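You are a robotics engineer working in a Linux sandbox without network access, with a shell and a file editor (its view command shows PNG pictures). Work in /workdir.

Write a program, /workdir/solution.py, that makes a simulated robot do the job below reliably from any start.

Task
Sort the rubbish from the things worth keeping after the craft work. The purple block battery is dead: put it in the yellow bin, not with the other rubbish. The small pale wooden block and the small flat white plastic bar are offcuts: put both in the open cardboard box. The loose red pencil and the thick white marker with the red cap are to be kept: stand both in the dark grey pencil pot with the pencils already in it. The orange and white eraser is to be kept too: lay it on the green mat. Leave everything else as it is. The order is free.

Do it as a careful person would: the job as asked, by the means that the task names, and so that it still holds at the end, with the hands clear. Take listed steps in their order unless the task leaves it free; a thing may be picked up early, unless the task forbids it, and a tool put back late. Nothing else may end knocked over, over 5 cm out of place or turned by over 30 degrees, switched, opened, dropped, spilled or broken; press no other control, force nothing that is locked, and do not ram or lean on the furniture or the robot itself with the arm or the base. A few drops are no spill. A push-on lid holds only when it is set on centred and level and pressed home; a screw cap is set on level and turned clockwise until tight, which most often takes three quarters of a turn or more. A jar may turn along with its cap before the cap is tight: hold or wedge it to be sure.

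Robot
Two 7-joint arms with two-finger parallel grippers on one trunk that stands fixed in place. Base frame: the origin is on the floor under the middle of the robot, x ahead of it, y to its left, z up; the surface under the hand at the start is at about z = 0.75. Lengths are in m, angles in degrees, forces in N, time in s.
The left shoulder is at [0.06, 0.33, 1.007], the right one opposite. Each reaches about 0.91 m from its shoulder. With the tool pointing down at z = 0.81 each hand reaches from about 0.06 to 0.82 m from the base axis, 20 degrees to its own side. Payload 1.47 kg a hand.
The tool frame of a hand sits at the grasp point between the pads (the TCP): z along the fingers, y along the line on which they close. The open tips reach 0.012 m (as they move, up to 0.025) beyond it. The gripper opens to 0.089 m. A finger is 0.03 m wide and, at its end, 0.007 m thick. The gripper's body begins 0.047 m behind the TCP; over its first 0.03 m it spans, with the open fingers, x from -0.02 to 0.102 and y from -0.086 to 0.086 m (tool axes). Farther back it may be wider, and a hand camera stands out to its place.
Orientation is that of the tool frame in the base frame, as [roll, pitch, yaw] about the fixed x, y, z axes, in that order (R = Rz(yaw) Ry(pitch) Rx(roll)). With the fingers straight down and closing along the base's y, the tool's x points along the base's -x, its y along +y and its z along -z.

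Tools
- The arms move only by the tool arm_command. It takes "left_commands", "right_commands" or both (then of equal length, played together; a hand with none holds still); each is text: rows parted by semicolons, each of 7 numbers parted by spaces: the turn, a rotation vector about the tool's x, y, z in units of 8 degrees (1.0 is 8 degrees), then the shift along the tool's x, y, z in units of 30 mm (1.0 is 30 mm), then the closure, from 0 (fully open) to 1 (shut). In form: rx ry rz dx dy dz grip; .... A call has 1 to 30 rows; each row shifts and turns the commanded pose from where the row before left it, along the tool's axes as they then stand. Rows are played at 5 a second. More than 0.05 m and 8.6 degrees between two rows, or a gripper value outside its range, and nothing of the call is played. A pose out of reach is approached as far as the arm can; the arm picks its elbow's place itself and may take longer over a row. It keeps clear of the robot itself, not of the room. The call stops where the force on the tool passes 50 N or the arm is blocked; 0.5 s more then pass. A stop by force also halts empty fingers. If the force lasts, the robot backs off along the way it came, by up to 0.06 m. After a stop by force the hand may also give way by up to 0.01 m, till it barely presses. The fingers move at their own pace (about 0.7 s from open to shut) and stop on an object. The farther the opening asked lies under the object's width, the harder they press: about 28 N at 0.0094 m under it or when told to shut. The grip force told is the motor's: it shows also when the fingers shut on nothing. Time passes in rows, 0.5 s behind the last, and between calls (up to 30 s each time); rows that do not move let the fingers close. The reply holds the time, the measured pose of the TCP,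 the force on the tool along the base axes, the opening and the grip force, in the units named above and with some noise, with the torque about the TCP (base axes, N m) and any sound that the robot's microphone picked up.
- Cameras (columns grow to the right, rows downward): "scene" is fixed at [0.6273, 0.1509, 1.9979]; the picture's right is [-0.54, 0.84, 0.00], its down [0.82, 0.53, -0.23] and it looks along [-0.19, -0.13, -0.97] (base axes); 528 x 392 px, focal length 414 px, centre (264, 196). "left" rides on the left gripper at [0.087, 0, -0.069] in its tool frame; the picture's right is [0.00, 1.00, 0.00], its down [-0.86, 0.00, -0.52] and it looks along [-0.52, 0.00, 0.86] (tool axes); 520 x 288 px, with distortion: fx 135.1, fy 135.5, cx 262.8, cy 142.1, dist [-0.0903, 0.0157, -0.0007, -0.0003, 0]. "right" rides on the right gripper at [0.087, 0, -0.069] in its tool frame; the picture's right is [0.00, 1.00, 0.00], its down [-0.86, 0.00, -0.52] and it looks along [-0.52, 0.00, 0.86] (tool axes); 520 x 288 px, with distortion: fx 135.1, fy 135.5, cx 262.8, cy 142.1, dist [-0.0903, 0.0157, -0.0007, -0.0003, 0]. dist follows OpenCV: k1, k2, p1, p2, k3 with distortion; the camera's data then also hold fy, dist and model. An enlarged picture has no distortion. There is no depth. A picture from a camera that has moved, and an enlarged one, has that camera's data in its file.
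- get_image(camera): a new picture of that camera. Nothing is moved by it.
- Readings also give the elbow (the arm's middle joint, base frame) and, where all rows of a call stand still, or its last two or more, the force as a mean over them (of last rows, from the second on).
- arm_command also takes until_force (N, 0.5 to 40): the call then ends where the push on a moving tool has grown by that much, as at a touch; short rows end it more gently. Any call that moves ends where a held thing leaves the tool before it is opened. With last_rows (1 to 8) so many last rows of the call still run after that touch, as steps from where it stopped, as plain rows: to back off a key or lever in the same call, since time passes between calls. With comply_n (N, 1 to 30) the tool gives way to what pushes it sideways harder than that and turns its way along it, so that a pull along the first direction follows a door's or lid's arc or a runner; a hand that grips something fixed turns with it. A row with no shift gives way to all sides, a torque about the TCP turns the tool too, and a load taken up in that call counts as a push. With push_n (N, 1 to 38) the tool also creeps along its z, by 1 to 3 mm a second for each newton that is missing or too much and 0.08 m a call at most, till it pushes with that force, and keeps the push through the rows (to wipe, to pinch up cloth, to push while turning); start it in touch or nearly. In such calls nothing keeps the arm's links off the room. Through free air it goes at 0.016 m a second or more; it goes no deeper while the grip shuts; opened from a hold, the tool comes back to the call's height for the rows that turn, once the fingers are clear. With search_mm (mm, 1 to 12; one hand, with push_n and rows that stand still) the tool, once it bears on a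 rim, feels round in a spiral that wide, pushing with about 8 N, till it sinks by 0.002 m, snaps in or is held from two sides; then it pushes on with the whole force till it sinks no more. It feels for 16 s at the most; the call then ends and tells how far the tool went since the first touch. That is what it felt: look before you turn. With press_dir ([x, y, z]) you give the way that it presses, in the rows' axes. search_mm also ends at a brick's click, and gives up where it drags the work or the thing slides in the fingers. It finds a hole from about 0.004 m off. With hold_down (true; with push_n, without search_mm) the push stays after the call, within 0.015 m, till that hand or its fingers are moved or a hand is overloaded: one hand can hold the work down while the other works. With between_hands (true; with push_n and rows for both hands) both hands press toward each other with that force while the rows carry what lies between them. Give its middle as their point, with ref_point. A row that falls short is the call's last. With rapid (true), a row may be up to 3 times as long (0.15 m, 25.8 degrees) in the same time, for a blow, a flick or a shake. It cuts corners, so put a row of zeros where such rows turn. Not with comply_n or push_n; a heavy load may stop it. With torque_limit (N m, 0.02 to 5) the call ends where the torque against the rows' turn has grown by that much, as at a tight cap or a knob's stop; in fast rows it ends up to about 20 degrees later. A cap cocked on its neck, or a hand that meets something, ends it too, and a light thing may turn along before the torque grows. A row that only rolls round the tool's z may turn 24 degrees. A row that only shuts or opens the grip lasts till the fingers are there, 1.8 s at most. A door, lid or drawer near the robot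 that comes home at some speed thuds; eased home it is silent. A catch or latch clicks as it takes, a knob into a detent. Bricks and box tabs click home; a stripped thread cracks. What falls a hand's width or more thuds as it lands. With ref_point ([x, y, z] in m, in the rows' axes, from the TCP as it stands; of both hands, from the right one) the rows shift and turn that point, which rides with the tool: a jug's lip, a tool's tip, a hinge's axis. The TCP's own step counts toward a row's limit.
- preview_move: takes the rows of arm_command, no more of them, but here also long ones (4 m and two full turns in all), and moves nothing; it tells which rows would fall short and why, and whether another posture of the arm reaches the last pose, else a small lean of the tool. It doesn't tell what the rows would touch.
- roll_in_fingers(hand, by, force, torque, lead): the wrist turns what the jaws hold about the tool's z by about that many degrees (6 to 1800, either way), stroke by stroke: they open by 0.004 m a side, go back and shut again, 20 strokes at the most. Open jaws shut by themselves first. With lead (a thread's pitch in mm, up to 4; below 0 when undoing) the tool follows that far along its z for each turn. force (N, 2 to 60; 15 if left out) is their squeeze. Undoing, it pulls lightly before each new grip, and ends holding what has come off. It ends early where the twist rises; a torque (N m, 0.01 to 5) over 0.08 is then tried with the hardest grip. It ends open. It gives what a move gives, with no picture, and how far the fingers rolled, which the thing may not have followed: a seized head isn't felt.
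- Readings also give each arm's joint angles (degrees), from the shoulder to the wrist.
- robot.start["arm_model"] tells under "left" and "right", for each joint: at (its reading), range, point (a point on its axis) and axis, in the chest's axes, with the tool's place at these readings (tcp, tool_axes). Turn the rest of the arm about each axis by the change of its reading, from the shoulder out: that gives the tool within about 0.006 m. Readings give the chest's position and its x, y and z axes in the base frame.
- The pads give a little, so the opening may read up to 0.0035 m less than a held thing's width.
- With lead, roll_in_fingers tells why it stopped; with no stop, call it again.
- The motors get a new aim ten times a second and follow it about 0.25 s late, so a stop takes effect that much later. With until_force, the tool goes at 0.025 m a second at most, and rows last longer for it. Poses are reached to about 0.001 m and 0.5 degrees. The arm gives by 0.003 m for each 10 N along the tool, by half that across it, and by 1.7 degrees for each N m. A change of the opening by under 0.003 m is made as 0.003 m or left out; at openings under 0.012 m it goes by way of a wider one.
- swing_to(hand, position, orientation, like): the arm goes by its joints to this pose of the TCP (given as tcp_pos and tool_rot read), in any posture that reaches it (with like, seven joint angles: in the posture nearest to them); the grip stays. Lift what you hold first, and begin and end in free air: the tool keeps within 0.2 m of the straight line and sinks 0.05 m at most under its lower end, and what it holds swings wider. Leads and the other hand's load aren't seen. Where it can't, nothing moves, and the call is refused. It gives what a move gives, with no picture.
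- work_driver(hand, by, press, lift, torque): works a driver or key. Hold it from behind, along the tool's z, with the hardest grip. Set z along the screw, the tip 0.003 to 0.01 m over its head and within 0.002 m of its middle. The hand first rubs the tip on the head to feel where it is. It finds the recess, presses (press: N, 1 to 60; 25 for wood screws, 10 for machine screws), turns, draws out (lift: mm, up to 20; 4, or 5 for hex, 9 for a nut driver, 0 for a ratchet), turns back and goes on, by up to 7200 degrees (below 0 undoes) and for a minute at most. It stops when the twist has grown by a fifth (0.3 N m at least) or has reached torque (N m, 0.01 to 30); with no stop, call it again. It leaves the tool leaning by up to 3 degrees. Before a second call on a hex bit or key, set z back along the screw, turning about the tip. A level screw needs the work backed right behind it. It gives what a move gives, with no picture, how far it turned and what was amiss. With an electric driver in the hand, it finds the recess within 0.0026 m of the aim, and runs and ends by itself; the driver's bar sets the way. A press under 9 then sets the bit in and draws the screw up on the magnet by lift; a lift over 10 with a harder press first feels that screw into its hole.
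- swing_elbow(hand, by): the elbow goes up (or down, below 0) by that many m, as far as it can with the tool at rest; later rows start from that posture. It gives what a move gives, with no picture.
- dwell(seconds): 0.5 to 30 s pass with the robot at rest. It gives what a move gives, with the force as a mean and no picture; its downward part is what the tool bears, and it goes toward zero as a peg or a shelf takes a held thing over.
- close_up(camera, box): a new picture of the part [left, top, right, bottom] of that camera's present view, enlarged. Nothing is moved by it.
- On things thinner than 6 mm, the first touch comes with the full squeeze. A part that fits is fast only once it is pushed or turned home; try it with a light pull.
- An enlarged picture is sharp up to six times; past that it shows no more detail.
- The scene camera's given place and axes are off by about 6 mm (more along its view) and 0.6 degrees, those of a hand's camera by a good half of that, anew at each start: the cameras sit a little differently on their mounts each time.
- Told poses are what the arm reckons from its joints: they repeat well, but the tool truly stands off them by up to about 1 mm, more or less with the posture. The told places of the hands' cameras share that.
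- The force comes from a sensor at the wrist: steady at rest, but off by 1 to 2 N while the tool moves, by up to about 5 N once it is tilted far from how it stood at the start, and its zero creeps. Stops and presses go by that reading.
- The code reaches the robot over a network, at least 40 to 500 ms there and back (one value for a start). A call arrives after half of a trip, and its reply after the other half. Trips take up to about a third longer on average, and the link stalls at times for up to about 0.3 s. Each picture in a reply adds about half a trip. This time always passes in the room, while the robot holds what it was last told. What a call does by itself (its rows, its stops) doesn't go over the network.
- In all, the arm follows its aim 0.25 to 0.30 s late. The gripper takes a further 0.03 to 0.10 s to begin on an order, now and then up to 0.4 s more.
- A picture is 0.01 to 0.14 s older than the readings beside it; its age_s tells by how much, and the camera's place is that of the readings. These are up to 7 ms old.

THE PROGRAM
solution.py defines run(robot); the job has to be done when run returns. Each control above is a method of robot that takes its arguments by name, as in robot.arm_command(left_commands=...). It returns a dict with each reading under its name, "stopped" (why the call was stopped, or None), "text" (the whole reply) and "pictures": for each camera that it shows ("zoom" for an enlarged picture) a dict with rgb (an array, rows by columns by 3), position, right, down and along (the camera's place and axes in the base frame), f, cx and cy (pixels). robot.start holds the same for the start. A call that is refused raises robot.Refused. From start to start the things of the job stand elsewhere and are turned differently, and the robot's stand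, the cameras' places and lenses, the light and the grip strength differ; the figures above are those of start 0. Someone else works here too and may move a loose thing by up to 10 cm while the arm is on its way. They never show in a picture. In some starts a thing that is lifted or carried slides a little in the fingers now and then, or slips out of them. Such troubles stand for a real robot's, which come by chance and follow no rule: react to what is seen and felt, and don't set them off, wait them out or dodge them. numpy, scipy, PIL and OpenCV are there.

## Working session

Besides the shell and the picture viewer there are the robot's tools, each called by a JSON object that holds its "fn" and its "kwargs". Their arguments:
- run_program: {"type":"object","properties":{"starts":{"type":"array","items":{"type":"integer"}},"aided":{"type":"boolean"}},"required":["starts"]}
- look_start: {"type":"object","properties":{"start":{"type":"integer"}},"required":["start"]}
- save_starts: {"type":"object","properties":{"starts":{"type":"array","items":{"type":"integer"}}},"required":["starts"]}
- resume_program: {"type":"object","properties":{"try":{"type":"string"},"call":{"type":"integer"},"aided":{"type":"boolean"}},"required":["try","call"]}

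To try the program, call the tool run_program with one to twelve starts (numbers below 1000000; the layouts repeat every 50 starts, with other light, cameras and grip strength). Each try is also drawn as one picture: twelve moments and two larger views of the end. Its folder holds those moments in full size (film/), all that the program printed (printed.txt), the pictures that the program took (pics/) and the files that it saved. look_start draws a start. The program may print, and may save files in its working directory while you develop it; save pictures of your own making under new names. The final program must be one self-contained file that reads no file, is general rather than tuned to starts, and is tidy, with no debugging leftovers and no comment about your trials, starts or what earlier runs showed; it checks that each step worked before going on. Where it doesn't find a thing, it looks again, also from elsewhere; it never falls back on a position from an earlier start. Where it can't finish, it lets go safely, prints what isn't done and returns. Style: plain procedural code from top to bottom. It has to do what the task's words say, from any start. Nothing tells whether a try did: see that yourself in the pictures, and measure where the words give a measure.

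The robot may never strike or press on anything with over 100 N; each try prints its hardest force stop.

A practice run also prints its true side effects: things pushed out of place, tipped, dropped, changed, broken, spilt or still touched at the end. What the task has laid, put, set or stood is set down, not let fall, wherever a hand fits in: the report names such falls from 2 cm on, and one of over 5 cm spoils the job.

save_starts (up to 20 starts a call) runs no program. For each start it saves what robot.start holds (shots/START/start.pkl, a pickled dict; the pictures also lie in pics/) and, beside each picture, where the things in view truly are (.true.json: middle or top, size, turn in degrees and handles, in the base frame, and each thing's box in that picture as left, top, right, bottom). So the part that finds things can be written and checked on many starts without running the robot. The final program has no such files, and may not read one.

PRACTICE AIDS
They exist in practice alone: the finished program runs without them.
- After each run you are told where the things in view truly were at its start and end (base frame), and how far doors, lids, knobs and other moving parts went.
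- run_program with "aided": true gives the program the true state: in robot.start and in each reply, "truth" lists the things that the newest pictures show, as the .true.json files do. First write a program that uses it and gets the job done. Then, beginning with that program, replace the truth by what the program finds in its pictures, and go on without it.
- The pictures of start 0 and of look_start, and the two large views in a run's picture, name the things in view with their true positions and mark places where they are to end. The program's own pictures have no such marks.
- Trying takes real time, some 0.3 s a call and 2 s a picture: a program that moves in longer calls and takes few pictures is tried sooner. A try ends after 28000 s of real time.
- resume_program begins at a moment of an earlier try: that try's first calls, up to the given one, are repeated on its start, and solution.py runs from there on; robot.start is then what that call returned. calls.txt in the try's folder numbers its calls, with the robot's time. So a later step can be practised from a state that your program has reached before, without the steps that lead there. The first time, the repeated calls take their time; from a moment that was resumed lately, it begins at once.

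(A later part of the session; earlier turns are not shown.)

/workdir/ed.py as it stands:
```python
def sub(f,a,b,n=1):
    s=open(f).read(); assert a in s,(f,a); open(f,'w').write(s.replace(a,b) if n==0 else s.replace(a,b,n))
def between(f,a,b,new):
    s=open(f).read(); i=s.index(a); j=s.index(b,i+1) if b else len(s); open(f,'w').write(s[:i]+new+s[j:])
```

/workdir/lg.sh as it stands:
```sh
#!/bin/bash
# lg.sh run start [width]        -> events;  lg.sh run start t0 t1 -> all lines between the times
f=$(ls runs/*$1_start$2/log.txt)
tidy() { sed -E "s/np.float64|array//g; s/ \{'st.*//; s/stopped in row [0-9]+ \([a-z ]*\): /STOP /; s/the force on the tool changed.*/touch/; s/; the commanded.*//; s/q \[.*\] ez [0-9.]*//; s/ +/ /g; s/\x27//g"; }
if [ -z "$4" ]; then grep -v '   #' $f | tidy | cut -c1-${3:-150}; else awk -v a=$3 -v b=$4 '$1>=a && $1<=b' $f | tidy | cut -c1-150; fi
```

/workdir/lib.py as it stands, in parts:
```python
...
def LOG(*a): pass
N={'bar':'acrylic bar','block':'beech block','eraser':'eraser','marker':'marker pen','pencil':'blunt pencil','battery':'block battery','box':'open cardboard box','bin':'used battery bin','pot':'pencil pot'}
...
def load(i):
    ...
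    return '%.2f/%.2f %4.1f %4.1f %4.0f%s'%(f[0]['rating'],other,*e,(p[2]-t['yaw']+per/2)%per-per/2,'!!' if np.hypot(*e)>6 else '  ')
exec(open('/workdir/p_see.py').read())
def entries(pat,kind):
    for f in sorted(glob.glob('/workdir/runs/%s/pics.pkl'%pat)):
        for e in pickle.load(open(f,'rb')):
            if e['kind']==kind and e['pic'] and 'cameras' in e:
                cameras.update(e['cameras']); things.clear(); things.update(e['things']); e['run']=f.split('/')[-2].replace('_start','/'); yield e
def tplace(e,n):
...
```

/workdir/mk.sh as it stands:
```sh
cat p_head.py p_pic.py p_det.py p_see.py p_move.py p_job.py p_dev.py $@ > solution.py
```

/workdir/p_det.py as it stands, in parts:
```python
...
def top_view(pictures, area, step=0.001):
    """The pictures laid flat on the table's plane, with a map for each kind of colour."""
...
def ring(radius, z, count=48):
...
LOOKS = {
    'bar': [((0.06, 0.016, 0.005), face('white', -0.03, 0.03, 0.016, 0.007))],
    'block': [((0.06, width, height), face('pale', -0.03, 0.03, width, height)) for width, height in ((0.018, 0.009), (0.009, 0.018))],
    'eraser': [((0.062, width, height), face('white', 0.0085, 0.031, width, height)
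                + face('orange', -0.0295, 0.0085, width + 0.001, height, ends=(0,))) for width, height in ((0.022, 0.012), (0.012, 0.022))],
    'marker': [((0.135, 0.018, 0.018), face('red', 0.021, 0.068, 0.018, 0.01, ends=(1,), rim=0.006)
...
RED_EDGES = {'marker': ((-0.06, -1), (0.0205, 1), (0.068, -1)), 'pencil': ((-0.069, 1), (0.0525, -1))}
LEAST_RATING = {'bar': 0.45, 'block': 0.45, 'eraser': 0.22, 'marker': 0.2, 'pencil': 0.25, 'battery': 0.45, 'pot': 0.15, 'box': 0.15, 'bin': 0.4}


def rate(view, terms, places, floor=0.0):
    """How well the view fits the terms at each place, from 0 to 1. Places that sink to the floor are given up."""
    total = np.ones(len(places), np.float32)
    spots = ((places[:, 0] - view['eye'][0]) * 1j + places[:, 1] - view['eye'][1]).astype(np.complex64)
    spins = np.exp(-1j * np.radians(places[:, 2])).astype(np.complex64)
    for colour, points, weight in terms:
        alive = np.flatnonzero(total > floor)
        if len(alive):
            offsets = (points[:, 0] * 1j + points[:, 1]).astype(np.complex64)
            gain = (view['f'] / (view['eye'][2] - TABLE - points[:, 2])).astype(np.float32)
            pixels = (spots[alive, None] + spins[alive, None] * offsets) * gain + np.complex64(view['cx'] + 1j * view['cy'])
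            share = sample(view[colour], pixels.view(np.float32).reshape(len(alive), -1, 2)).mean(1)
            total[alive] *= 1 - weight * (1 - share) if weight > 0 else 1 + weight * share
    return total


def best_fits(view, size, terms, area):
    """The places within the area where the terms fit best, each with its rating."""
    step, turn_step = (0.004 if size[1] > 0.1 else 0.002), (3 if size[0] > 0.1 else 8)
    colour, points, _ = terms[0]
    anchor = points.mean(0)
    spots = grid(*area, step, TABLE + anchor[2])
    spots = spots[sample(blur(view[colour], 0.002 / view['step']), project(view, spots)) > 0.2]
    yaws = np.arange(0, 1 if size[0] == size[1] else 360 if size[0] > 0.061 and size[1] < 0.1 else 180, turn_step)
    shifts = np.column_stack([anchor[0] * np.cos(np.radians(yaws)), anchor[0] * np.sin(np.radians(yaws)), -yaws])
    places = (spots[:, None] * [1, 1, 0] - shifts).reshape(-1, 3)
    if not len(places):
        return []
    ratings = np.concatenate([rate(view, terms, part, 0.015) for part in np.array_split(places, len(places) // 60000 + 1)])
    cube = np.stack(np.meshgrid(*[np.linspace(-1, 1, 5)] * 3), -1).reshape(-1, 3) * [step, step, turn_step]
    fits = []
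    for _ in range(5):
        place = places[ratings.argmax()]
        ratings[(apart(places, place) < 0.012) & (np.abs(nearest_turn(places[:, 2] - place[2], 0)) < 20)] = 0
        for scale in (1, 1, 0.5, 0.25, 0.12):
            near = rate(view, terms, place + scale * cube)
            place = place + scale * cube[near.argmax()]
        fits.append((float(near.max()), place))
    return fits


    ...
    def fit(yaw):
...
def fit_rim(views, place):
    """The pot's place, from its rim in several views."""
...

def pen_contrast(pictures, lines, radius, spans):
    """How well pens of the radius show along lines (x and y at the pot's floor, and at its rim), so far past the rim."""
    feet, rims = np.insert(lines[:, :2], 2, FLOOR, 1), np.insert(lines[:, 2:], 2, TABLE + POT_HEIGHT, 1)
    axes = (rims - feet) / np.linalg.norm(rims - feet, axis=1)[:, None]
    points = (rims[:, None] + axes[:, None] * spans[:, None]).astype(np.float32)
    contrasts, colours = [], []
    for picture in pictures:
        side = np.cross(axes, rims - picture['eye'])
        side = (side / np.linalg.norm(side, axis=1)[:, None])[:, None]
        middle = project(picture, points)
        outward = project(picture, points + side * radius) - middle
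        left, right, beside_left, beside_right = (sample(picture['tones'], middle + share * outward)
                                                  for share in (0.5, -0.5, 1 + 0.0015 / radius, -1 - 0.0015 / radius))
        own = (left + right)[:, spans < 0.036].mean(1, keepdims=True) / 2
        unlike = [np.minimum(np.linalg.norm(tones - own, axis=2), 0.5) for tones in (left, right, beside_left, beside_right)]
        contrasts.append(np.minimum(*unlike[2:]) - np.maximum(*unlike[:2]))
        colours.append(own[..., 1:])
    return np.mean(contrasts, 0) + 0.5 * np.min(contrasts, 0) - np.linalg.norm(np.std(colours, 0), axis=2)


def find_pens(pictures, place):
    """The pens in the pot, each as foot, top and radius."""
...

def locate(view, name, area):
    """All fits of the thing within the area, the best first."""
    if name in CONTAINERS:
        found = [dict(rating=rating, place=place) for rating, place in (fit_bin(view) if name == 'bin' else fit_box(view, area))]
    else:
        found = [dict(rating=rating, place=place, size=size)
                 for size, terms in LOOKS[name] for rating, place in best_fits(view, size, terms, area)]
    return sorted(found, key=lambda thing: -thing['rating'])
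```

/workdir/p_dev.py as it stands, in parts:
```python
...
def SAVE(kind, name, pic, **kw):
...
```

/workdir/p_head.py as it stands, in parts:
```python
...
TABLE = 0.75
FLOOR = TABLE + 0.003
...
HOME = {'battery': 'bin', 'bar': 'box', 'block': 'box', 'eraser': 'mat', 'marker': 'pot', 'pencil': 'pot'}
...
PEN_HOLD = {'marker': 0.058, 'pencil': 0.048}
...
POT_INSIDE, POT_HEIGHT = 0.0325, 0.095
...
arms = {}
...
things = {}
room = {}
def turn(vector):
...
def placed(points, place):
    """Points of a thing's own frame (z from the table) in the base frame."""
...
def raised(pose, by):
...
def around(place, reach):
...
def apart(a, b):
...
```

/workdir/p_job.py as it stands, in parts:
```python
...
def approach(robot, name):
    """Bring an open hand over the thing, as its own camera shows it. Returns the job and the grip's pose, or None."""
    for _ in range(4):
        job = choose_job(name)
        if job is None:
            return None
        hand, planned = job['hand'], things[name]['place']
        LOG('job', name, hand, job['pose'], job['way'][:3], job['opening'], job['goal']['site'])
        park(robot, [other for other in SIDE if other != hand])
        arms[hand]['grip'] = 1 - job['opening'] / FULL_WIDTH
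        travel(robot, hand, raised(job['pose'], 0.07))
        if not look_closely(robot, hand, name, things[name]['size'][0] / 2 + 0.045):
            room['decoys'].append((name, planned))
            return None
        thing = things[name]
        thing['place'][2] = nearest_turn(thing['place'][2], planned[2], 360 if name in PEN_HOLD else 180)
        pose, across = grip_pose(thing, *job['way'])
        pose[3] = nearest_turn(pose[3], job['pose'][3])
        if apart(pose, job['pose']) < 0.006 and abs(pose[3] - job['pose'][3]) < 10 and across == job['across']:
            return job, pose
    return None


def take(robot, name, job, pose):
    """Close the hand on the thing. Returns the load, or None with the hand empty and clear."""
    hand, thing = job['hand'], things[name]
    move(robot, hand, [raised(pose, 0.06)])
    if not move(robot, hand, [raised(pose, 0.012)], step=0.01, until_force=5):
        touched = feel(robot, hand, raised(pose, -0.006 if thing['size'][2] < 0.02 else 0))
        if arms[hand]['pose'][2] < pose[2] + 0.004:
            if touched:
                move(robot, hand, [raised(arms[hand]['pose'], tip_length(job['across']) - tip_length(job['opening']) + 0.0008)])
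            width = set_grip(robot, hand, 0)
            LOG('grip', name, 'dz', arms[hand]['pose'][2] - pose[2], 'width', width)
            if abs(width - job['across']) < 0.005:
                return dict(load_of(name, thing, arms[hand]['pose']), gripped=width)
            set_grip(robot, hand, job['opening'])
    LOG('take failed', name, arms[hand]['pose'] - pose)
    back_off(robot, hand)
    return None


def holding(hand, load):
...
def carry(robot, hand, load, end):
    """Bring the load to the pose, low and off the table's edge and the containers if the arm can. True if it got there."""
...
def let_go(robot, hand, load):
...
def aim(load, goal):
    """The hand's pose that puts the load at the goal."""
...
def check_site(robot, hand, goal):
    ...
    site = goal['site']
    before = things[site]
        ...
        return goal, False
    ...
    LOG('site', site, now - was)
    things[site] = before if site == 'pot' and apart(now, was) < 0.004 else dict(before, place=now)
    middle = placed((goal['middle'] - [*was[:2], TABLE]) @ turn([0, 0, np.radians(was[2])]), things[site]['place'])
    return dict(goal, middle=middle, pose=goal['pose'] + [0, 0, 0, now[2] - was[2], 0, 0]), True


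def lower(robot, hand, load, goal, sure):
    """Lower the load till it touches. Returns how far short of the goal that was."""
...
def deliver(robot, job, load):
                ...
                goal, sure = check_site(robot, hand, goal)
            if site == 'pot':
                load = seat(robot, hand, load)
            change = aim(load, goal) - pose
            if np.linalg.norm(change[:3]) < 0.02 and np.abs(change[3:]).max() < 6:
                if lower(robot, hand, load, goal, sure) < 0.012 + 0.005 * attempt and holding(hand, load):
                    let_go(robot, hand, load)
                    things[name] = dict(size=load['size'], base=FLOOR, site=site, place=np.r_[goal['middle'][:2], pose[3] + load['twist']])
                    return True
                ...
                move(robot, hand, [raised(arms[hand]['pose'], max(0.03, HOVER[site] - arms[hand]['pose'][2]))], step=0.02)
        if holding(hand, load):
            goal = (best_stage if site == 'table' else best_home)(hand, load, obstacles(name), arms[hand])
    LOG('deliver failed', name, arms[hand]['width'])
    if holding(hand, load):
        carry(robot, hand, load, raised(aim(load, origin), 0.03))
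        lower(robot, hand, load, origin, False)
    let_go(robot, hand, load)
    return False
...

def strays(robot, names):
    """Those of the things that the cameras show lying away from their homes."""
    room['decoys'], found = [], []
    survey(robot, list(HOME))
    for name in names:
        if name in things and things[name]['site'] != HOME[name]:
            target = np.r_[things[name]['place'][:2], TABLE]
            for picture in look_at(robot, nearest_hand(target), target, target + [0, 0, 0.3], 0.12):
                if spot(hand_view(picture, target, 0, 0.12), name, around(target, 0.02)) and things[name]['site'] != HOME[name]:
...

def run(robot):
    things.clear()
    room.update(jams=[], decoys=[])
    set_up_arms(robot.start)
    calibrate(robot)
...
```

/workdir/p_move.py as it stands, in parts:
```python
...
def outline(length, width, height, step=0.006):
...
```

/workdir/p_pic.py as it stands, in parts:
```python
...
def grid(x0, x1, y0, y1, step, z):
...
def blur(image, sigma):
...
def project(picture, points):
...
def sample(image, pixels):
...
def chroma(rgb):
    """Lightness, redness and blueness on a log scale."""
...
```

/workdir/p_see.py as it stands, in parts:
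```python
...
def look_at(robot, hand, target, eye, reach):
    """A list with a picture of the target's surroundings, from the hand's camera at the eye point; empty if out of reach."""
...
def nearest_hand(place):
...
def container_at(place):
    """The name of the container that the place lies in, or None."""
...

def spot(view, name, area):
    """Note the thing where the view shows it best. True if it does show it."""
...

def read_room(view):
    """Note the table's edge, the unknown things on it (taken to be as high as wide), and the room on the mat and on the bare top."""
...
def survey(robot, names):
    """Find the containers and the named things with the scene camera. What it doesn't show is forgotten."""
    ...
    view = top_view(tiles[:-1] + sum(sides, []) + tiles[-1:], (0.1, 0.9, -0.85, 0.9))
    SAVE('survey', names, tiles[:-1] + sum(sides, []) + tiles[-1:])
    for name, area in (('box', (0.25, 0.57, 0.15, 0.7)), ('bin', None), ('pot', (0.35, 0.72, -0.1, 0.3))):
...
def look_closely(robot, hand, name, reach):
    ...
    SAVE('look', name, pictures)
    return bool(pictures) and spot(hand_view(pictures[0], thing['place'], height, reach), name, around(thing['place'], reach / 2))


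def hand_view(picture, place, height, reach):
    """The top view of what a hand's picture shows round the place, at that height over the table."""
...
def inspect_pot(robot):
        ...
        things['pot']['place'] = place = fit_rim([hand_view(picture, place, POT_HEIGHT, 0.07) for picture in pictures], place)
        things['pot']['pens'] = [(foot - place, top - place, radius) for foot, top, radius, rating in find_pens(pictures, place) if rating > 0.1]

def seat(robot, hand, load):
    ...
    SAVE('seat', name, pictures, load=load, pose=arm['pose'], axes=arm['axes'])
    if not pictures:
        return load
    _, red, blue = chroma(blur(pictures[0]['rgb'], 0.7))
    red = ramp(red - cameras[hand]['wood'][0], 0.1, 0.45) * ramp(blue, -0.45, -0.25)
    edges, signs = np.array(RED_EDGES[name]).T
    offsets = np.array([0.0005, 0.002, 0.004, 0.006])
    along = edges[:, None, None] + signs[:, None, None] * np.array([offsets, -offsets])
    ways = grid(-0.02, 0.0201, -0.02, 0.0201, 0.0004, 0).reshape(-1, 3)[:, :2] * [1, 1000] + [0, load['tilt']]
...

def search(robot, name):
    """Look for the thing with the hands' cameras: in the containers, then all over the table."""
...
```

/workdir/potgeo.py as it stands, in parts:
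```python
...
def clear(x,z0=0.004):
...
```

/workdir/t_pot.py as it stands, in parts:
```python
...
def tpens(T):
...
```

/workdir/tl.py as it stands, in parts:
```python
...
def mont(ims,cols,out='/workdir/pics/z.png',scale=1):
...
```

```bash
cd /workdir && python3 - <<'EOF'
from ed import *
f='p_det.py'
sub(f,"""        for scale in (1, 1, 0.5, 0.25, 0.12):
            near = rate(view, terms, place + scale * cube)
            place = place + scale * cube[near.argmax()]
""","""        for scale in (1, 1, 1, 0.7, 0.4):
            near = rate(view, terms, place + scale * cube)
            place = place + scale * np.average(cube, 0, (near / (near.max() + 1e-9)) ** 20 + 1e-9)
""")
EOF
python3 t_e.py '014*' battery marker pencil bar block eraser | cut -c11-52 | tr -s ' ' | tr '\n' '|'
cat > t_pot2.py <<'EOF'
from lib import *
from t_pot import tpens
ims=[]
for k,e in enumerate(entries(sys.argv[1],'pot')):
    c=tplace(e,'pot')*[1,1,0]; t0=time.time()
    p=fit_rim([hand_view(q,things['pot']['place'],POT_HEIGHT,0.07) for q in e['pic']],things['pot']['place']); F=find_pens(e['pic'],p)
    TP=tpens(e['P']+[e['T'][N[n]] for n in PEN_HOLD if e['T'][N[n]]['foot_top_z'][1]>0.83])
    s=''
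    for f,t,r,q in F[:10]:
        at=lambda f,t,z:f+(t-f)*(z-f[2])/(t[2]-f[2])
        j=np.argmin([np.linalg.norm(at(f,t,0.86)-at(a,b,0.86)) for a,b,_ in TP]); a,b,R=TP[j]
        s+=' |%s%.2f #%d %.0f,%.0f,%.0f'%('M'*(r>0.005),q,j,1e3*np.linalg.norm(at(f,t,0.86)-at(a,b,0.86)),1e3*np.linalg.norm(at(f,t,0.78)-at(a,b,0.78)),1e3*(t[2]-b[2]))
    print(e['run'],len(TP),((p-c)*1e3)[:2].round(1),s)
    if str(k) in sys.argv[2:]:
      for q in e['pic']:
        im=q['rgb'].copy()
        for f,t,r,w in F:
            if w>0.1: cv2.line(im,*[tuple(v) for v in project(q,np.array([at(f,t,0.845),t])).astype(int).tolist()],(255,255,255),1)
        ims.append(im[:,80:440])
if ims: mont(ims,3)
EOF
echo; python3 t_pot2.py '014*' 1 4
python3 -c "
from lib import *
D=load(10);V=top_view(D['tiles']+D['whole'],(0.1,0.95,-0.85,0.9));print([(round(f['rating'],2),f['place'],f['size']) for f in locate(V,'block',(0.18,0.8,-0.48,0.45))[1:4]])"
```

```text
battery table 0.67/0.00 0.7 -0.0 -1 s|battery bin 0.14/0.00 -1.1 0.6 1 sla|battery table false 0.25 sla0.49 met0.88 m|bar mat 0.99/0.00 0.5 2.4 -1 whi1.00|bar box 0.99/0.00 -0.6 -1.1 -1 whi1.00|block table 0.74/0.00 -0.4 2.3 -3 pal|block box 0.45/0.00 0.6 3.3 -3 pal0.|eraser table 1.00/0.00 0.1 0.5 -1 wh|eraser mat 1.00/0.00 -0.8 1.0 -0 whi1|marker table 0.38/0.00 -3.3 -1.3 -2 re|battery table 0.85/0.00 -0.0 1.7 -5 s|battery bin 0.15/0.00 -1.6 0.6 2 sla|battery table false 0.22 sla0.56 met0.85 m|bar mat 1.00/0.00 -0.8 -0.6 -1 whi1.00|bar box 1.00/0.00 -0.0 -2.8 -1 whi1.00|block table 0.98/0.00 0.0 -2.0 -2 pal|block box 0.62/0.00 -0.1 0.7 -1 pal0.|eraser table 0.99/0.00 0.7 -1.9 -0 wh|eraser mat 0.98/0.00 -0.5 -2.0 -0 whi1|marker table 0.64/0.00 -2.2 1.2 -1 re|pencil table 0.69/0.00 -1.0 -0.8 -1 re|
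014/6 6 [-0.   1.2]  |0.52 #5 1,5,-5 |0.51 #3 2,2,-3 |0.49 #2 3,2,-10 |0.48 #1 2,9,-5 |0.29 #4 3,3,1 |0.29 #0 3,4,-18 |0.19 #0 21,16,1 |0.10 #0 10,9,-21 |0.06 #4 14,45,12 |0.03 #0 19,21,-9
014/6 7 [-0.  1.]  |0.49 #5 1,5,-3 |0.45 #3 2,3,-4 |0.36 #1 1,2,-2 |M0.23 #6 1,1,-2 |0.23 #4 1,5,-2 |0.22 #0 2,3,-24 |0.14 #0 17,2,-16 |0.10 #0 9,4,-17 |0.06 #4 17,10,16 |0.03 #3 8,28,-27
014/8 6 [ 0.3 -1.4]  |0.58 #3 1,2,-6 |0.53 #2 4,2,-9 |0.53 #1 2,1,-8 |0.50 #5 1,2,-4 |0.30 #0 1,4,-16 |0.19 #0 15,12,-11 |0.12 #4 2,6,-2 |0.10 #0 9,7,-22 |0.05 #0 16,10,-31 |M0.04 #1 22,16,-19
014/8 7 [-0.4 -2.4]  |0.49 #3 2,1,-8 |0.45 #1 3,6,-6 |0.41 #5 2,7,-8 |M0.28 #6 2,9,-1 |0.17 #0 2,8,-25 |0.11 #0 6,17,-17 |0.10 #2 6,2,-17 |0.09 #4 3,13,-4 |0.06 #0 17,18,-10 |0.03 #4 17,12,13
014/8 8 [ 0. -1.]  |0.51 #3 1,2,-6 |0.47 #5 1,1,-6 |0.47 #1 4,2,-8 |M0.29 #6 1,6,-2 |0.19 #0 1,16,-12 |0.10 #0 16,11,-17 |M0.08 #1 21,17,-20 |0.08 #7 3,24,8 |0.05 #3 25,25,26 |0.03 #4 3,36,2
[(0.99, array([  0.307,  -0.01 , 120.533]), (0.06, 0.018, 0.009)), (0.99, array([  0.307,  -0.01 , 120.507]), (0.06, 0.018, 0.009)), (0.82, array([0.73 , 0.09 , 8.719]), (0.06, 0.009, 0.018))]
```

View /workdir/pics/z.png

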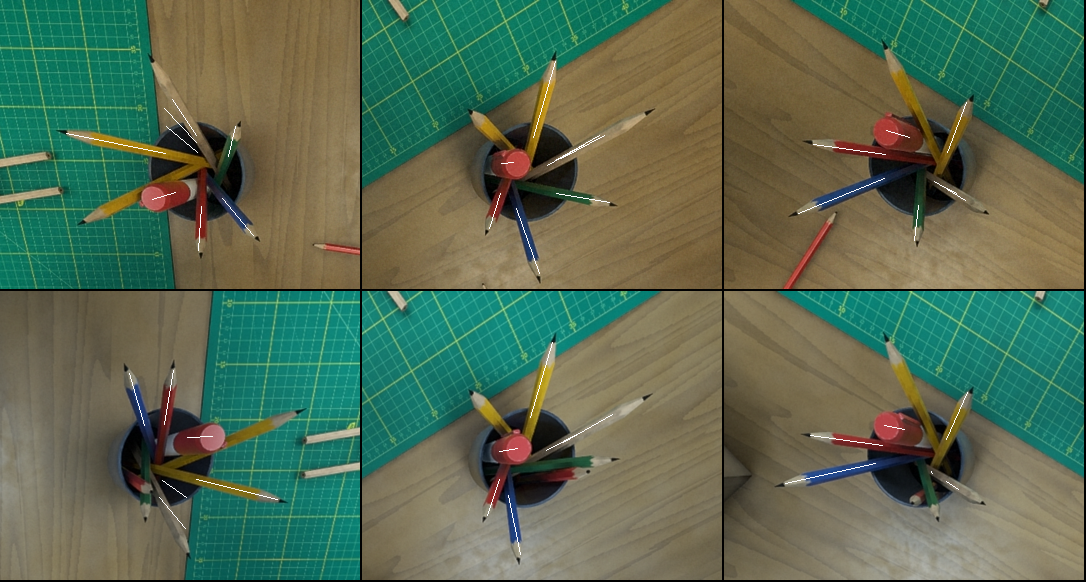

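```bash
cd /workdir && python3 - <<'EOF'
from ed import *
f='p_det.py'
between(f,"def pen_contrast(","def locate(",'''def pen_axes(lines):
    """Lines are x and y at the pot's floor and at its rim. Returns their points at the rim and their directions."""
    feet, rims = np.insert(lines[:, :2], 2, FLOOR, 1), np.insert(lines[:, 2:], 2, TABLE + POT_HEIGHT, 1)
    return rims, (rims - feet) / np.linalg.norm(rims - feet, axis=1)[:, None]


def pen_contrast(pictures, lines, radius):
    """How clearly a pen of the radius and of one colour shows along each line, where no other pen was found."""
    rims, axes = pen_axes(lines)
    points = (rims[:, None] + axes[:, None] * np.linspace(-0.008 if radius < 0.005 else 0.005, 0.035, 10)[:, None]).astype(np.float32)
    contrasts, colours = [], []
    for picture in pictures:
        side = np.cross(axes, rims - picture['eye'])
        middle = project(picture, points)
        outward = project(picture, points + radius * (side / np.linalg.norm(side, axis=1)[:, None])[:, None]) - middle
        bands = np.array([sample(picture['tones'], middle + share * outward)
                          for share in (0.5, -0.5, 1 + 0.0015 / radius, -1 - 0.0015 / radius)])
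        free = 1.001 - bands[:2, ..., 3].max(0)
        own = (bands[:2, ..., :3].mean(0) * free[..., None]).sum(1) / free.sum(1)[:, None]
        unlike = np.minimum(np.linalg.norm(bands[..., :3] - own[:, None], axis=3) + 0.2 * bands[..., 3], 0.5)
        contrasts.append(((unlike[2:].min(0) - unlike[:2].mean(0)) * free).mean(1))
        colours.append(own[:, 1:])
    return np.mean(contrasts, 0) + 0.5 * np.min(contrasts, 0) - 0.5 * np.linalg.norm(np.std(colours, 0), axis=1)


def pencil_point(pictures, rim, axis):
    """Where, near the line, the pictures show a dark point on a pale cone."""
    across = np.cross(axis, [1, 0, 0])
    offsets = grid(-0.005, 0.0051, -0.005, 0.0051, 0.0007, 0).reshape(-1, 3)[:, :2] @ [across, np.cross(axis, across)]
    points = rim + np.arange(0.025, 0.09, 0.001)[:, None, None] * axis + offsets
    rating = -25 * np.linalg.norm(offsets, axis=1)
    for picture in pictures:
        light = picture['tones'][..., 0]
        rating = rating + np.clip(sample(blur(light, 3) - light, project(picture, points)), -0.1, 0.25)
        rating = rating + 0.3 * np.clip(sample(light, project(picture, points - 0.007 * axis)) - sample(light, project(picture, points)), -0.5, 0.4)
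    return points.reshape(-1, 3)[rating.argmax()] + 0.002 * axis


def find_pens(pictures, place):
    """The pens in the pot, the clearest first, each as foot, top and radius."""
    pictures = [dict(picture, tones=np.dstack([*chroma(blur(picture['rgb'], 0.7)), picture['rgb'][..., 0]]) * np.float32([0.7, 1, 1, 0]))
                for picture in pictures]
    cube = np.stack(np.meshgrid(*[[-1, 0, 1]] * 4), -1).reshape(-1, 4) * [0.002, 0.002, 0.001, 0.001]
    likely, pens = {}, []
    for radius in (0.0095, 0.0036):
        reach = POT_INSIDE - radius
        feet = np.vstack([ring(reach * share, 0, int(30 * share) + 1) for share in (1, 0.75, 0.45, 0)])[:, :2]
        rims = np.vstack([ring(reach * share, 0, int(72 * share) + 1) for share in np.arange(1, 0, -0.1)])[:, :2]
        lines = np.column_stack([np.repeat(feet, len(rims), 0), np.tile(rims, (len(feet), 1))]) + np.tile(place[:2], 2)
        likely[radius] = lines[np.argsort(-pen_contrast(pictures, lines, radius))[:4000]]
    while len(pens) < 10:
        fits = []
        for radius, lines in likely.items():
            line = lines[pen_contrast(pictures, lines, radius).argmax()]
            for scale in (1, 1, 0.5, 0.5, 0.25):
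                near = pen_contrast(pictures, line + scale * cube, radius)
                line = line + scale * cube[near.argmax()]
            fits.append((near.max(), radius, line))
        rating, radius, line = max(fits, key=lambda fit: fit[0])
        if rating < 0.03:
            break
        (rim,), (axis,) = pen_axes(line[None])
        foot = np.r_[line[:2], FLOOR]
        top = foot + 0.135 * axis if radius > 0.005 else pencil_point(pictures, rim, axis)
        pens.append((rim + (rim - top) * (rim[2] - FLOOR) / (top[2] - rim[2]), top, radius, rating))
        for picture in pictures:
            ends = project(picture, np.array([rim - 0.02 * axis, top - radius * axis])).astype(int).tolist()
            width = 2 * radius * picture['f'] / ((rim + 0.02 * axis - picture['eye']) @ picture['axes'][:, 2])
            picture['tones'][cv2.line(np.zeros(picture['rgb'].shape[:2], np.uint8), *ends, 1, round(width)) > 0, 3] = 1
    return pens


''')
EOF
python3 t_pot2.py '014*'
```

```text
014/6 6 [-0.   1.2]  |0.56 #2 3,1,-2 |0.57 #5 1,3,-0 |0.57 #3 2,4,-0 |0.47 #1 1,2,0 |0.37 #0 3,4,13 |0.42 #4 2,8,-1 |M0.16 #3 22,27,-22 |M0.15 #0 18,11,-17 |M0.19 #2 16,35,-18 |0.15 #4 7,33,-12
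014/6 7 [-0.  1.]  |0.50 #5 1,2,-1 |0.49 #3 2,3,-1 |0.48 #1 1,6,-1 |M0.42 #6 3,8,-2 |0.37 #4 1,3,-2 |0.29 #0 1,9,-3 |M0.19 #3 18,30,-23 |0.18 #4 7,38,-7 |0.22 #2 4,2,-4 |M0.16 #5 13,35,-10
014/8 6 [ 0.3 -1.4]  |0.60 #3 1,2,-3 |0.58 #1 3,1,-4 |0.56 #5 1,3,-2 |0.60 #2 4,2,-6 |0.36 #0 0,2,-0 |0.29 #4 3,6,-4 |M0.16 #3 21,35,-21 |0.13 #4 8,45,-12 |M0.13 #0 15,29,-14 |M0.15 #2 18,37,-19
014/8 7 [-0.4 -2.4]  |0.54 #1 3,1,-4 |0.53 #3 2,3,-6 |0.47 #5 3,5,-7 |M0.41 #6 2,7,-1 |0.27 #4 4,3,-6 |0.30 #2 6,4,-9 |0.25 #0 7,5,9 |0.15 #4 6,39,-12 |0.13 #0 17,10,-31 |M0.12 #4 19,30,-2
014/8 8 [ 0. -1.]  |0.53 #1 4,2,-6 |0.54 #3 2,0,-3 |0.52 #5 1,0,-3 |M0.44 #6 2,6,-2 |0.24 #0 2,16,11 |0.25 #2 4,3,-7 |M0.16 #1 19,24,-20 |0.15 #3 7,27,-5 |0.15 #4 3,10,-14 |M0.12 #3 22,27,-24
```

```bash
cd /workdir && python3 - <<'EOF'
from ed import *
f='p_det.py'
sub(f,"+ 0.2 * bands[..., 3], 0.5)","+ 0.08 * bands[..., 3], 0.5)")
sub(f,"fits.append((near.max(), radius, line))","fits.append((near.max() - (0.1 if radius > 0.005 else 0), radius, line))")
sub(f,"[rim - 0.02 * axis, top - radius * axis]","[rim - 0.035 * axis, top - radius * axis]")
between(f,"LEAST_RATING =","\n\n\ndef rate","LEAST_RATING = {'bar': 0.55, 'block': 0.42, 'eraser': 0.25, 'marker': 0.2, 'pencil': 0.28, 'battery': 0.35, 'pot': 0.13, 'box': 0.22, 'bin': 0.35}")
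sub(f,"""                 for size, terms in LOOKS[name] for rating""","""                 for size, terms in LOOKS[name][:None if name in room['origins'] else 1] for rating""")
sub(f,'"""All fits of the thing within the area, the best first."""','"""All fits of the thing within the area, the best first. Only a thing that was picked up may have tipped over."""')
f='p_see.py'
between(f,"def spot(","def read_room",'''def is_decoy(name, thing):
    """True for a look-alike: one that a close look refused, or that lay there while the thing itself lay elsewhere."""
    place = thing['place']
    if any(other == name and apart(place, at) < 0.015 for other, at in room['decoys']):
        return True
    return (name in room['origins'] and apart(place, room['origins'][name]) > 0.03 and not container_at(place)
            and any(old['rating'] > 0.6 * thing['rating'] and apart(old['place'], place) < 0.02
                    for old in locate(room['first view'], name, around(place, 0.06))))


def spot(view, name, area):
    """Note the thing where the view shows it best. True if it does show it."""
    found = locate(view, name, area)
    LOG('   # spot', name, 'hand' if view['eye'][2] < 1.5 else 'scene', *['%.2f %s' % (t['rating'], t['place'].round(3)) for t in found[:1]])
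    for thing in found:
        container = container_at(thing['place']) if name in HOME else None
        if thing['rating'] > LEAST_RATING[name] * {'bin': 0.3, 'box': 0.6, None: 1}[container] and not is_decoy(name, thing):
            if name in HOME:
                beside = placed(outline(thing['size'][0] + 0.02, thing['size'][1] + 0.03, 0), thing['place'])
                green = sample(view['green'], project(view, beside)[None]).mean()
                thing.update(site=container or ('mat' if green > 0.75 else 'table'), base=FLOOR if green > 0.35 or container else TABLE)
            things[name] = thing
            return True
    return False


''')
sub(f,"    SAVE('survey'","    room.setdefault('first view', view)\n    SAVE('survey'")
between(f,"    return bool(pictures) and spot(hand_view","def hand_view",'''    if not pictures:
        return False
    view = hand_view(pictures[0], thing['place'], height, reach)
    return any(spot(view, name, around(thing['place'], near)) for near in ([0.002] if name == 'pot' else []) + [reach / 2])


''')
sub(f,"def search(",'''def confirm(robot, name):
    """Look at the thing from above with a hand's camera. True if it is there; else it was a look-alike."""
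    place = things[name]['place']
    target = np.r_[place[:2], TABLE]
    for picture in look_at(robot, nearest_hand(place), target, target + [-0.05, 0, 0.3], 0.12):
        SAVE('search', name, [picture])
        if spot(hand_view(picture, place, 0, 0.12), name, around(place, 0.06)):
            return True
    room['decoys'].append((name, place))
    return False


def search(''')
sub(f,"if rating > 0.1]","if rating > 0.13]")
f='p_job.py'
sub(f,"""        if job is None:
            return None
        hand, planned""","""        if job is None:
            confirm(robot, name)
            return None
        hand, planned""")
sub(f,"""            if abs(width - job['across']) < 0.005:
""","""            if abs(width - job['across']) < 0.005:
                room['origins'].setdefault(name, thing['place'])
""")
sub(f,"""    things[site] = before if site == 'pot' and apart(now, was) < 0.004 else dict(before, place=now)
""","""    if apart(now, was) < {'pot': 0.01, 'bin': 0.01, 'box': 0.001}[site]:
        now = was
    things[site] = dict(before, place=now)
""")
sub(f,"@ turn([0, 0, np.radians(was[2])]), things[site]['place'])","@ turn([0, 0, np.radians(was[2])]), now)")
sub(f,"""    LOG('deliver failed', name, arms[hand]['width'])
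""","""    LOG('deliver failed', name, arms[hand]['width'])
    if site == 'pot':
        del things['pot']['pens']
""")
sub(f,"""    if site == 'pot':
        del things['pot']['pens']
    if holding(hand, load):
        carry(robot, hand, load, raised(aim(load, origin), 0.03))
        lower(robot, hand, load, origin, False)
    let_go(robot, hand, load)
""","""    if holding(hand, load):
        carry(robot, hand, load, raised(aim(load, origin), 0.03))
        lower(robot, hand, load, origin, False)
    let_go(robot, hand, load)
    if site == 'pot':
        del things['pot']['pens']
""")
between(f,"def strays(","def run(",'''def strays(robot, names):
    """Those of the things that the cameras show lying away from their homes."""
    survey(robot, list(HOME))
    return [name for name in names if name in things and things[name]['site'] != HOME[name]
            and confirm(robot, name) and things[name]['site'] != HOME[name]]


''')
sub(f,"    room.update(jams=[], decoys=[])\n","    room.clear()\n    room.update(jams=[], decoys=[], origins={})\n")
sub('lib.py',"def entries(","room.update(origins={},decoys=[])\ndef entries(")
EOF
python3 t_pot2.py '014*' | sed -E 's/ [0-9]+,([0-9]+),-?[0-9]+/ \1/g'; sed -i 's/if rating < 0.03:/if rating < 0.08:/' p_det.py; sh mk.sh
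cat > ev.sh <<'EOF'
#!/bin/bash
# ev.sh RUN : unusual events of each try
for d in runs/$1_start*; do s=${d##*start}; echo -n "[$s] "; ./lg.sh $1 $s 200 | awk '
/WRONG|unseen|failed|REFUSED|Error|File/ {k=$2" "$3" "$4; if (!(k in seen) || /failed/) {seen[k]=1; printf "%s|", substr($0,1,58)}}
/MOVED/ && $NF>0.2 {printf "%s|", substr($0,1,100)}
$2=="pens" {printf "pens%s|", $3}
$2=="job" {printf "%s%s|", substr($3,1,3), ($NF=="table"?"-relay":"")}
$2=="seat" && ($4<0.6 || $5>0.004 || $5<-0.004 || $6>3 || $6<-3) {printf "seat %.2f %s %s|", $4,$5,$6}
$2=="lowered" && ($4>0.004) {printf "short %s|", $4}
$2=="cpu" {printf "t%d cpu%d", $1, $3}' | tr -s ' '; echo; done
EOF
chmod +x ev.sh
```

```text
014/6 6 [-0.   1.2]  |0.56 #2 1 |0.57 #5 3 |0.57 #3 4 |0.47 #1 3 |0.37 #0 4 |0.43 #4 5 |0.16 #4 34 |0.13 #5 40 |0.08 #0 11 |0.13 #0 15
014/6 7 [-0.  1.]  |0.50 #5 2 |0.49 #3 3 |0.48 #1 6 |0.37 #4 3 |0.29 #0 9 |M0.23 #6 8 |0.17 #4 38 |0.19 #2 5 |0.14 #5 40 |0.11 #0 24
014/8 6 [ 0.3 -1.4]  |0.60 #3 2 |0.58 #1 1 |0.56 #5 3 |0.60 #2 2 |0.36 #0 2 |0.29 #4 6 |0.15 #4 45 |0.13 #1 51 |0.09 #3 27 |0.10 #4 23
014/8 7 [-0.4 -2.4]  |0.54 #1 1 |0.53 #3 3 |0.47 #5 5 |M0.33 #6 7 |0.27 #4 3 |0.24 #0 3 |0.30 #2 4 |0.15 #4 47 |0.11 #3 24 |0.12 #4 18
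014/8 8 [ 0. -1.]  |0.53 #1 2 |0.54 #3 0 |0.48 #5 2 |M0.31 #6 1 |0.24 #0 16 |0.23 #2 3 |0.17 #3 27 |0.11 #0 24 |0.15 #4 37 |0.10 #3 25
```

{"fn": "run_program", "kwargs": {"starts": [5,11,12,13], "aided": true}}

```text
start 5: the program ran to its end; ended at 587 s after 317 calls; force stops 0; side effects: none; picture: runs/015_start5/film.png
truly, at the start (base frame, m): block battery middle [0.31, -0.045, 0.774], turned -114.0 degrees; used battery bin middle [0.364, -0.331, 0.812], turned 55.0 degrees; beech block middle [0.379, -0.052, 0.754], turned 177.0 degrees; open cardboard box middle [0.372, 0.376, 0.82], turned -79.0 degrees; acrylic bar middle [0.65, 0.25, 0.755], turned -90.0 degrees; eraser middle [0.371, -0.132, 0.756], turned 86.0 degrees; craft mat middle [0.816, 0.05, 0.751], turned -90.0 degrees; blunt pencil middle [0.315, 0.159, 0.753], turned -9.0 degrees; pencil pot middle [0.53, 0.1, 0.797], turned -90.0 degrees; marker pen middle [0.512, -0.059, 0.759], turned 84.0 degrees; pencil middle [0.518, 0.117, 0.831], turned 153.0 degrees; pencil middle [0.517, 0.097, 0.82], turned -132.0 degrees; pencil middle [0.526, 0.082, 0.828], turned -76.0 degrees; pencil middle [0.535, 0.115, 0.825], turned 107.0 degrees; pencil middle [0.545, 0.088, 0.83], turned -13.0 degrees; pencil middle [0.55, 0.102, 0.83], turned 38.0 degrees
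truly, at the end (base frame, m): block battery middle [0.378, -0.314, 0.778], turned -126.0 degrees; used battery bin middle [0.364, -0.331, 0.813], turned 55.0 degrees; beech block middle [0.353, 0.377, 0.765], turned -168.0 degrees; open cardboard box middle [0.372, 0.376, 0.82], turned -79.0 degrees; acrylic bar middle [0.344, 0.373, 0.758], turned 11.0 degrees; eraser middle [0.649, 0.291, 0.759], turned 0.0 degrees; craft mat middle [0.816, 0.05, 0.751], turned -90.0 degrees; blunt pencil middle [0.506, 0.11, 0.823], turned 130.0 degrees; pencil pot middle [0.53, 0.1, 0.797], turned -90.0 degrees; marker pen middle [0.549, 0.115, 0.824], turned 128.0 degrees
truly, parts that move: shavings drawer slides from 0 (shut) to 48 (open) mm: -0 at the start, -0 to -0 on the way, -0 at the end; glue gun trigger slides from 0 (shut) to 10 (open) mm: -0 at the start, -0 to -0 on the way, -0 at the end; tester button slides from 0 (shut) to 2 (open) mm: -0 at the start, -0 to -0 on the way, -0 at the end

start 11: the program ran to its end; ended at 476 s after 240 calls; force stops 0; side effects: none; picture: runs/015_start11/film.png
truly, at the start (base frame, m): block battery middle [0.445, -0.215, 0.774], turned -166.0 degrees; used battery bin middle [0.312, -0.46, 0.812], turned -13.0 degrees; beech block middle [0.246, 0.159, 0.754], turned 169.0 degrees; open cardboard box middle [0.322, 0.511, 0.82], turned 141.0 degrees; acrylic bar middle [0.6, 0.3, 0.755], turned -90.0 degrees; eraser middle [0.405, -0.021, 0.756], turned 9.0 degrees; craft mat middle [0.766, 0.1, 0.751], turned -90.0 degrees; blunt pencil middle [0.374, 0.048, 0.753], turned -27.0 degrees; pencil pot middle [0.48, 0.15, 0.797], turned -90.0 degrees; marker pen middle [0.373, -0.094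, 0.759], turned 172.0 degrees; pencil middle [0.468, 0.167, 0.831], turned 153.0 degrees; pencil middle [0.476, 0.132, 0.828], turned -76.0 degrees; pencil middle [0.467, 0.147, 0.82], turned -132.0 degrees; pencil middle [0.485, 0.165, 0.825], turned 107.0 degrees; pencil middle [0.495, 0.138, 0.83], turned -13.0 degrees; pencil middle [0.5, 0.152, 0.83], turned 38.0 degrees
truly, at the end (base frame, m): block battery middle [0.334, -0.466, 0.778], turned 167.0 degrees; used battery bin middle [0.312, -0.46, 0.812], turned -13.0 degrees; beech block middle [0.346, 0.536, 0.76], turned 65.0 degrees; open cardboard box middle [0.322, 0.511, 0.82], turned 141.0 degrees; acrylic bar middle [0.302, 0.484, 0.758], turned 50.0 degrees; eraser middle [0.61, 0.33, 0.759], turned 0.0 degrees; craft mat middle [0.766, 0.1, 0.751], turned -90.0 degrees; blunt pencil middle [0.499, 0.164, 0.823], turned -63.0 degrees; pencil pot middle [0.48, 0.15, 0.797], turned -90.0 degrees; marker pen middle [0.461, 0.16, 0.821], turned -152.0 degrees
truly, parts that move: shavings drawer slides from 0 (shut) to 48 (open) mm: -0 at the start, -0 to -0 on the way, -0 at the end; tester button slides from 0 (shut) to 2 (open) mm: -0 at the start, -0 to -0 on the way, -0 at the end; glue gun trigger slides from 0 (shut) to 10 (open) mm: -0 at the start, -0 to -0 on the way, -0 at the end

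start 12: the program ran to its end; ended at 750 s after 366 calls; force stops 0; side effects: none; picture: runs/015_start12/film.png
truly, at the start (base frame, m): block battery middle [0.303, -0.018, 0.774], turned 99.0 degrees; used battery bin middle [0.386, -0.422, 0.812], turned -103.0 degrees; beech block middle [0.399, -0.063, 0.754], turned -134.0 degrees; open cardboard box middle [0.378, 0.265, 0.82], turned -4.0 degrees; acrylic bar middle [0.65, 0.2, 0.755], turned -90.0 degrees; eraser middle [0.319, -0.187, 0.756], turned -68.0 degrees; craft mat middle [0.816, 0.0, 0.751], turned -90.0 degrees; blunt pencil middle [0.393, 0.044, 0.753], turned 62.0 degrees; pencil pot middle [0.53, 0.05, 0.797], turned -90.0 degrees; marker pen middle [0.5, -0.162, 0.759], turned -82.0 degrees; pencil middle [0.518, 0.067, 0.831], turned 153.0 degrees; pencil middle [0.526, 0.032, 0.828], turned -76.0 degrees; pencil middle [0.535, 0.065, 0.825], turned 107.0 degrees; pencil middle [0.517, 0.047, 0.82], turned -132.0 degrees; pencil middle [0.55, 0.052, 0.83], turned 38.0 degrees; pencil middle [0.545, 0.038, 0.83], turned -13.0 degrees
truly, at the end (base frame, m): block battery middle [0.375, -0.446, 0.778], turned -12.0 degrees; used battery bin middle [0.386, -0.422, 0.812], turned -103.0 degrees; beech block middle [0.375, 0.222, 0.76], turned 86.0 degrees; open cardboard box middle [0.378, 0.265, 0.82], turned -4.0 degrees; acrylic bar middle [0.38, 0.303, 0.758], turned -96.0 degrees; eraser middle [0.65, 0.232, 0.759], turned 0.0 degrees; craft mat middle [0.816, 0.0, 0.751], turned -90.0 degrees; blunt pencil middle [0.393, 0.044, 0.753], turned 62.0 degrees; pencil pot middle [0.537, 0.048, 0.797], turned -79.0 degrees; marker pen middle [0.539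, 0.029, 0.822], turned -10.0 degrees
truly, parts that move: shavings drawer slides from 0 (shut) to 48 (open) mm: -0 at the start, -0 to -0 on the way, -0 at the end; glue gun trigger slides from 0 (shut) to 10 (open) mm: -0 at the start, -0 to -0 on the way, -0 at the end; tester button slides from 0 (shut) to 2 (open) mm: -0 at the start, -0 to -0 on the way, -0 at the end
Not done: the pencil is not in the pot.

start 13: the program ran to its end; ended at 595 s after 309 calls; force stops 0; side effects: none; picture: runs/015_start13/film.png
truly, at the start (base frame, m): block battery middle [0.339, -0.096, 0.774], turned 46.0 degrees; used battery bin middle [0.306, -0.368, 0.812], turned -82.0 degrees; beech block middle [0.385, 0.17, 0.754], turned 55.0 degrees; open cardboard box middle [0.308, 0.463, 0.82], turned -165.0 degrees; acrylic bar middle [0.6, 0.25, 0.755], turned -90.0 degrees; eraser middle [0.263, -0.064, 0.756], turned -87.0 degrees; craft mat middle [0.766, 0.05, 0.751], turned -90.0 degrees; blunt pencil middle [0.341, 0.076, 0.753], turned -135.0 degrees; pencil pot middle [0.48, 0.1, 0.797], turned -90.0 degrees; marker pen middle [0.469, -0.067, 0.759], turned -113.0 degrees; pencil middle [0.468, 0.117, 0.831], turned 153.0 degrees; pencil middle [0.476, 0.082, 0.828], turned -76.0 degrees; pencil middle [0.485, 0.115, 0.825], turned 107.0 degrees; pencil middle [0.467, 0.097, 0.82], turned -132.0 degrees; pencil middle [0.5, 0.102, 0.83], turned 38.0 degrees; pencil middle [0.495, 0.088, 0.83], turned -13.0 degrees
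truly, at the end (base frame, m): block battery middle [0.31, -0.39, 0.778], turned -83.0 degrees; used battery bin middle [0.306, -0.368, 0.812], turned -82.0 degrees; beech block middle [0.302, 0.499, 0.76], turned -75.0 degrees; open cardboard box middle [0.308, 0.463, 0.82], turned -165.0 degrees; acrylic bar middle [0.32, 0.431, 0.758], turned 106.0 degrees; eraser middle [0.6, 0.261, 0.759], turned 0.0 degrees; craft mat middle [0.766, 0.05, 0.751], turned -90.0 degrees; blunt pencil middle [0.468, 0.106, 0.819], turned 175.0 degrees; pencil pot middle [0.48, 0.1, 0.797], turned -91.0 degrees; marker pen middle [0.499, 0.113, 0.824], turned -35.0 degrees
truly, parts that move: shavings drawer slides from 0 (shut) to 48 (open) mm: -0 at the start, -0 to -0 on the way, -0 at the end; glue gun trigger slides from 0 (shut) to 10 (open) mm: -0 at the start, -0 to -0 on the way, -0 at the end; tester button slides from 0 (shut) to 2 (open) mm: -0 at the start, -0 to -0 on the way, -0 at the end
```

```bash
cd /workdir && ./ev.sh 015
```

```text
[11] pens8|bat|bar|blo| 208.8 unseen box hand|era|mar|short 0.0578|pens9|pen|pens10| 475.6 unseen battery scene| 475.6 unseen marker scene| 475.6 unseen pencil scene|t475 cpu111
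[12] pens8|bat|bar| 155.9 WRONG bar hand 1.00 [-0.9 -4.2 -0.1]|blo| 206.6 WRONG block hand 0.84 [-3.3 -3. 1.1]|era|era| 279.7 deliver failed eraser 0.0|era| 309.3 WRONG eraser hand 0.91 [ 0. -3.1 0.5]|mar-relay| 351.5 WRONG marker hand 0.83 [ 2. -3.1 0.7]|mar| 434.2 WRONG pot hand 0.21 [-4.1 -3.3 0. ]|seat 0.83 0.0004 4.0|pens7| 468.9 unseen marker scene|pen-relay| 490.6 WRONG pencil hand 0.68 [ -8.7 -17.2 -179.7]|pen|pen-relay|pen| 561.5 WRONG battery scene 0.22 [ 5.7 4.6 -2.4]|pen-relay|pen|pen-relay|pen|pen-relay|pen|pen-relay|pen|t748 cpu265
[13] pens9|bat| 146.8 unseen battery hand|bar|blo|era|mar-relay|mar|pens9| 456.1 unseen marker scene|pen|seat 0.83 -0.0032 -11.2|seat 0.80 0.0036 13.2| 548.0 unseen pot hand|seat 0.68 -0.0176 5.6|pens8| 588.0 unseen pencil scene| 588.0 WRONG bar scene 0.39 [-5.4 12.9 -0.3]|t588 cpu160
[5] pens8|bat|short 0.0044|bar|blo| 243.9 WRONG block hand 0.97 [-3.5 -0.5 -1.1]|era|mar-relay| 315.3 WRONG marker hand 0.55 [-1.3 3.7 -1.6]|mar|pens8| 432.3 unseen marker scene|pen-relay|pen|seat 0.75 -0.0096 5.6|pens8| 579.3 unseen pencil scene| 579.3 unseen bar scene| 579.3 WRONG block scene 0.56 [-5. 7.8 -3.9]|t579 cpu165
```

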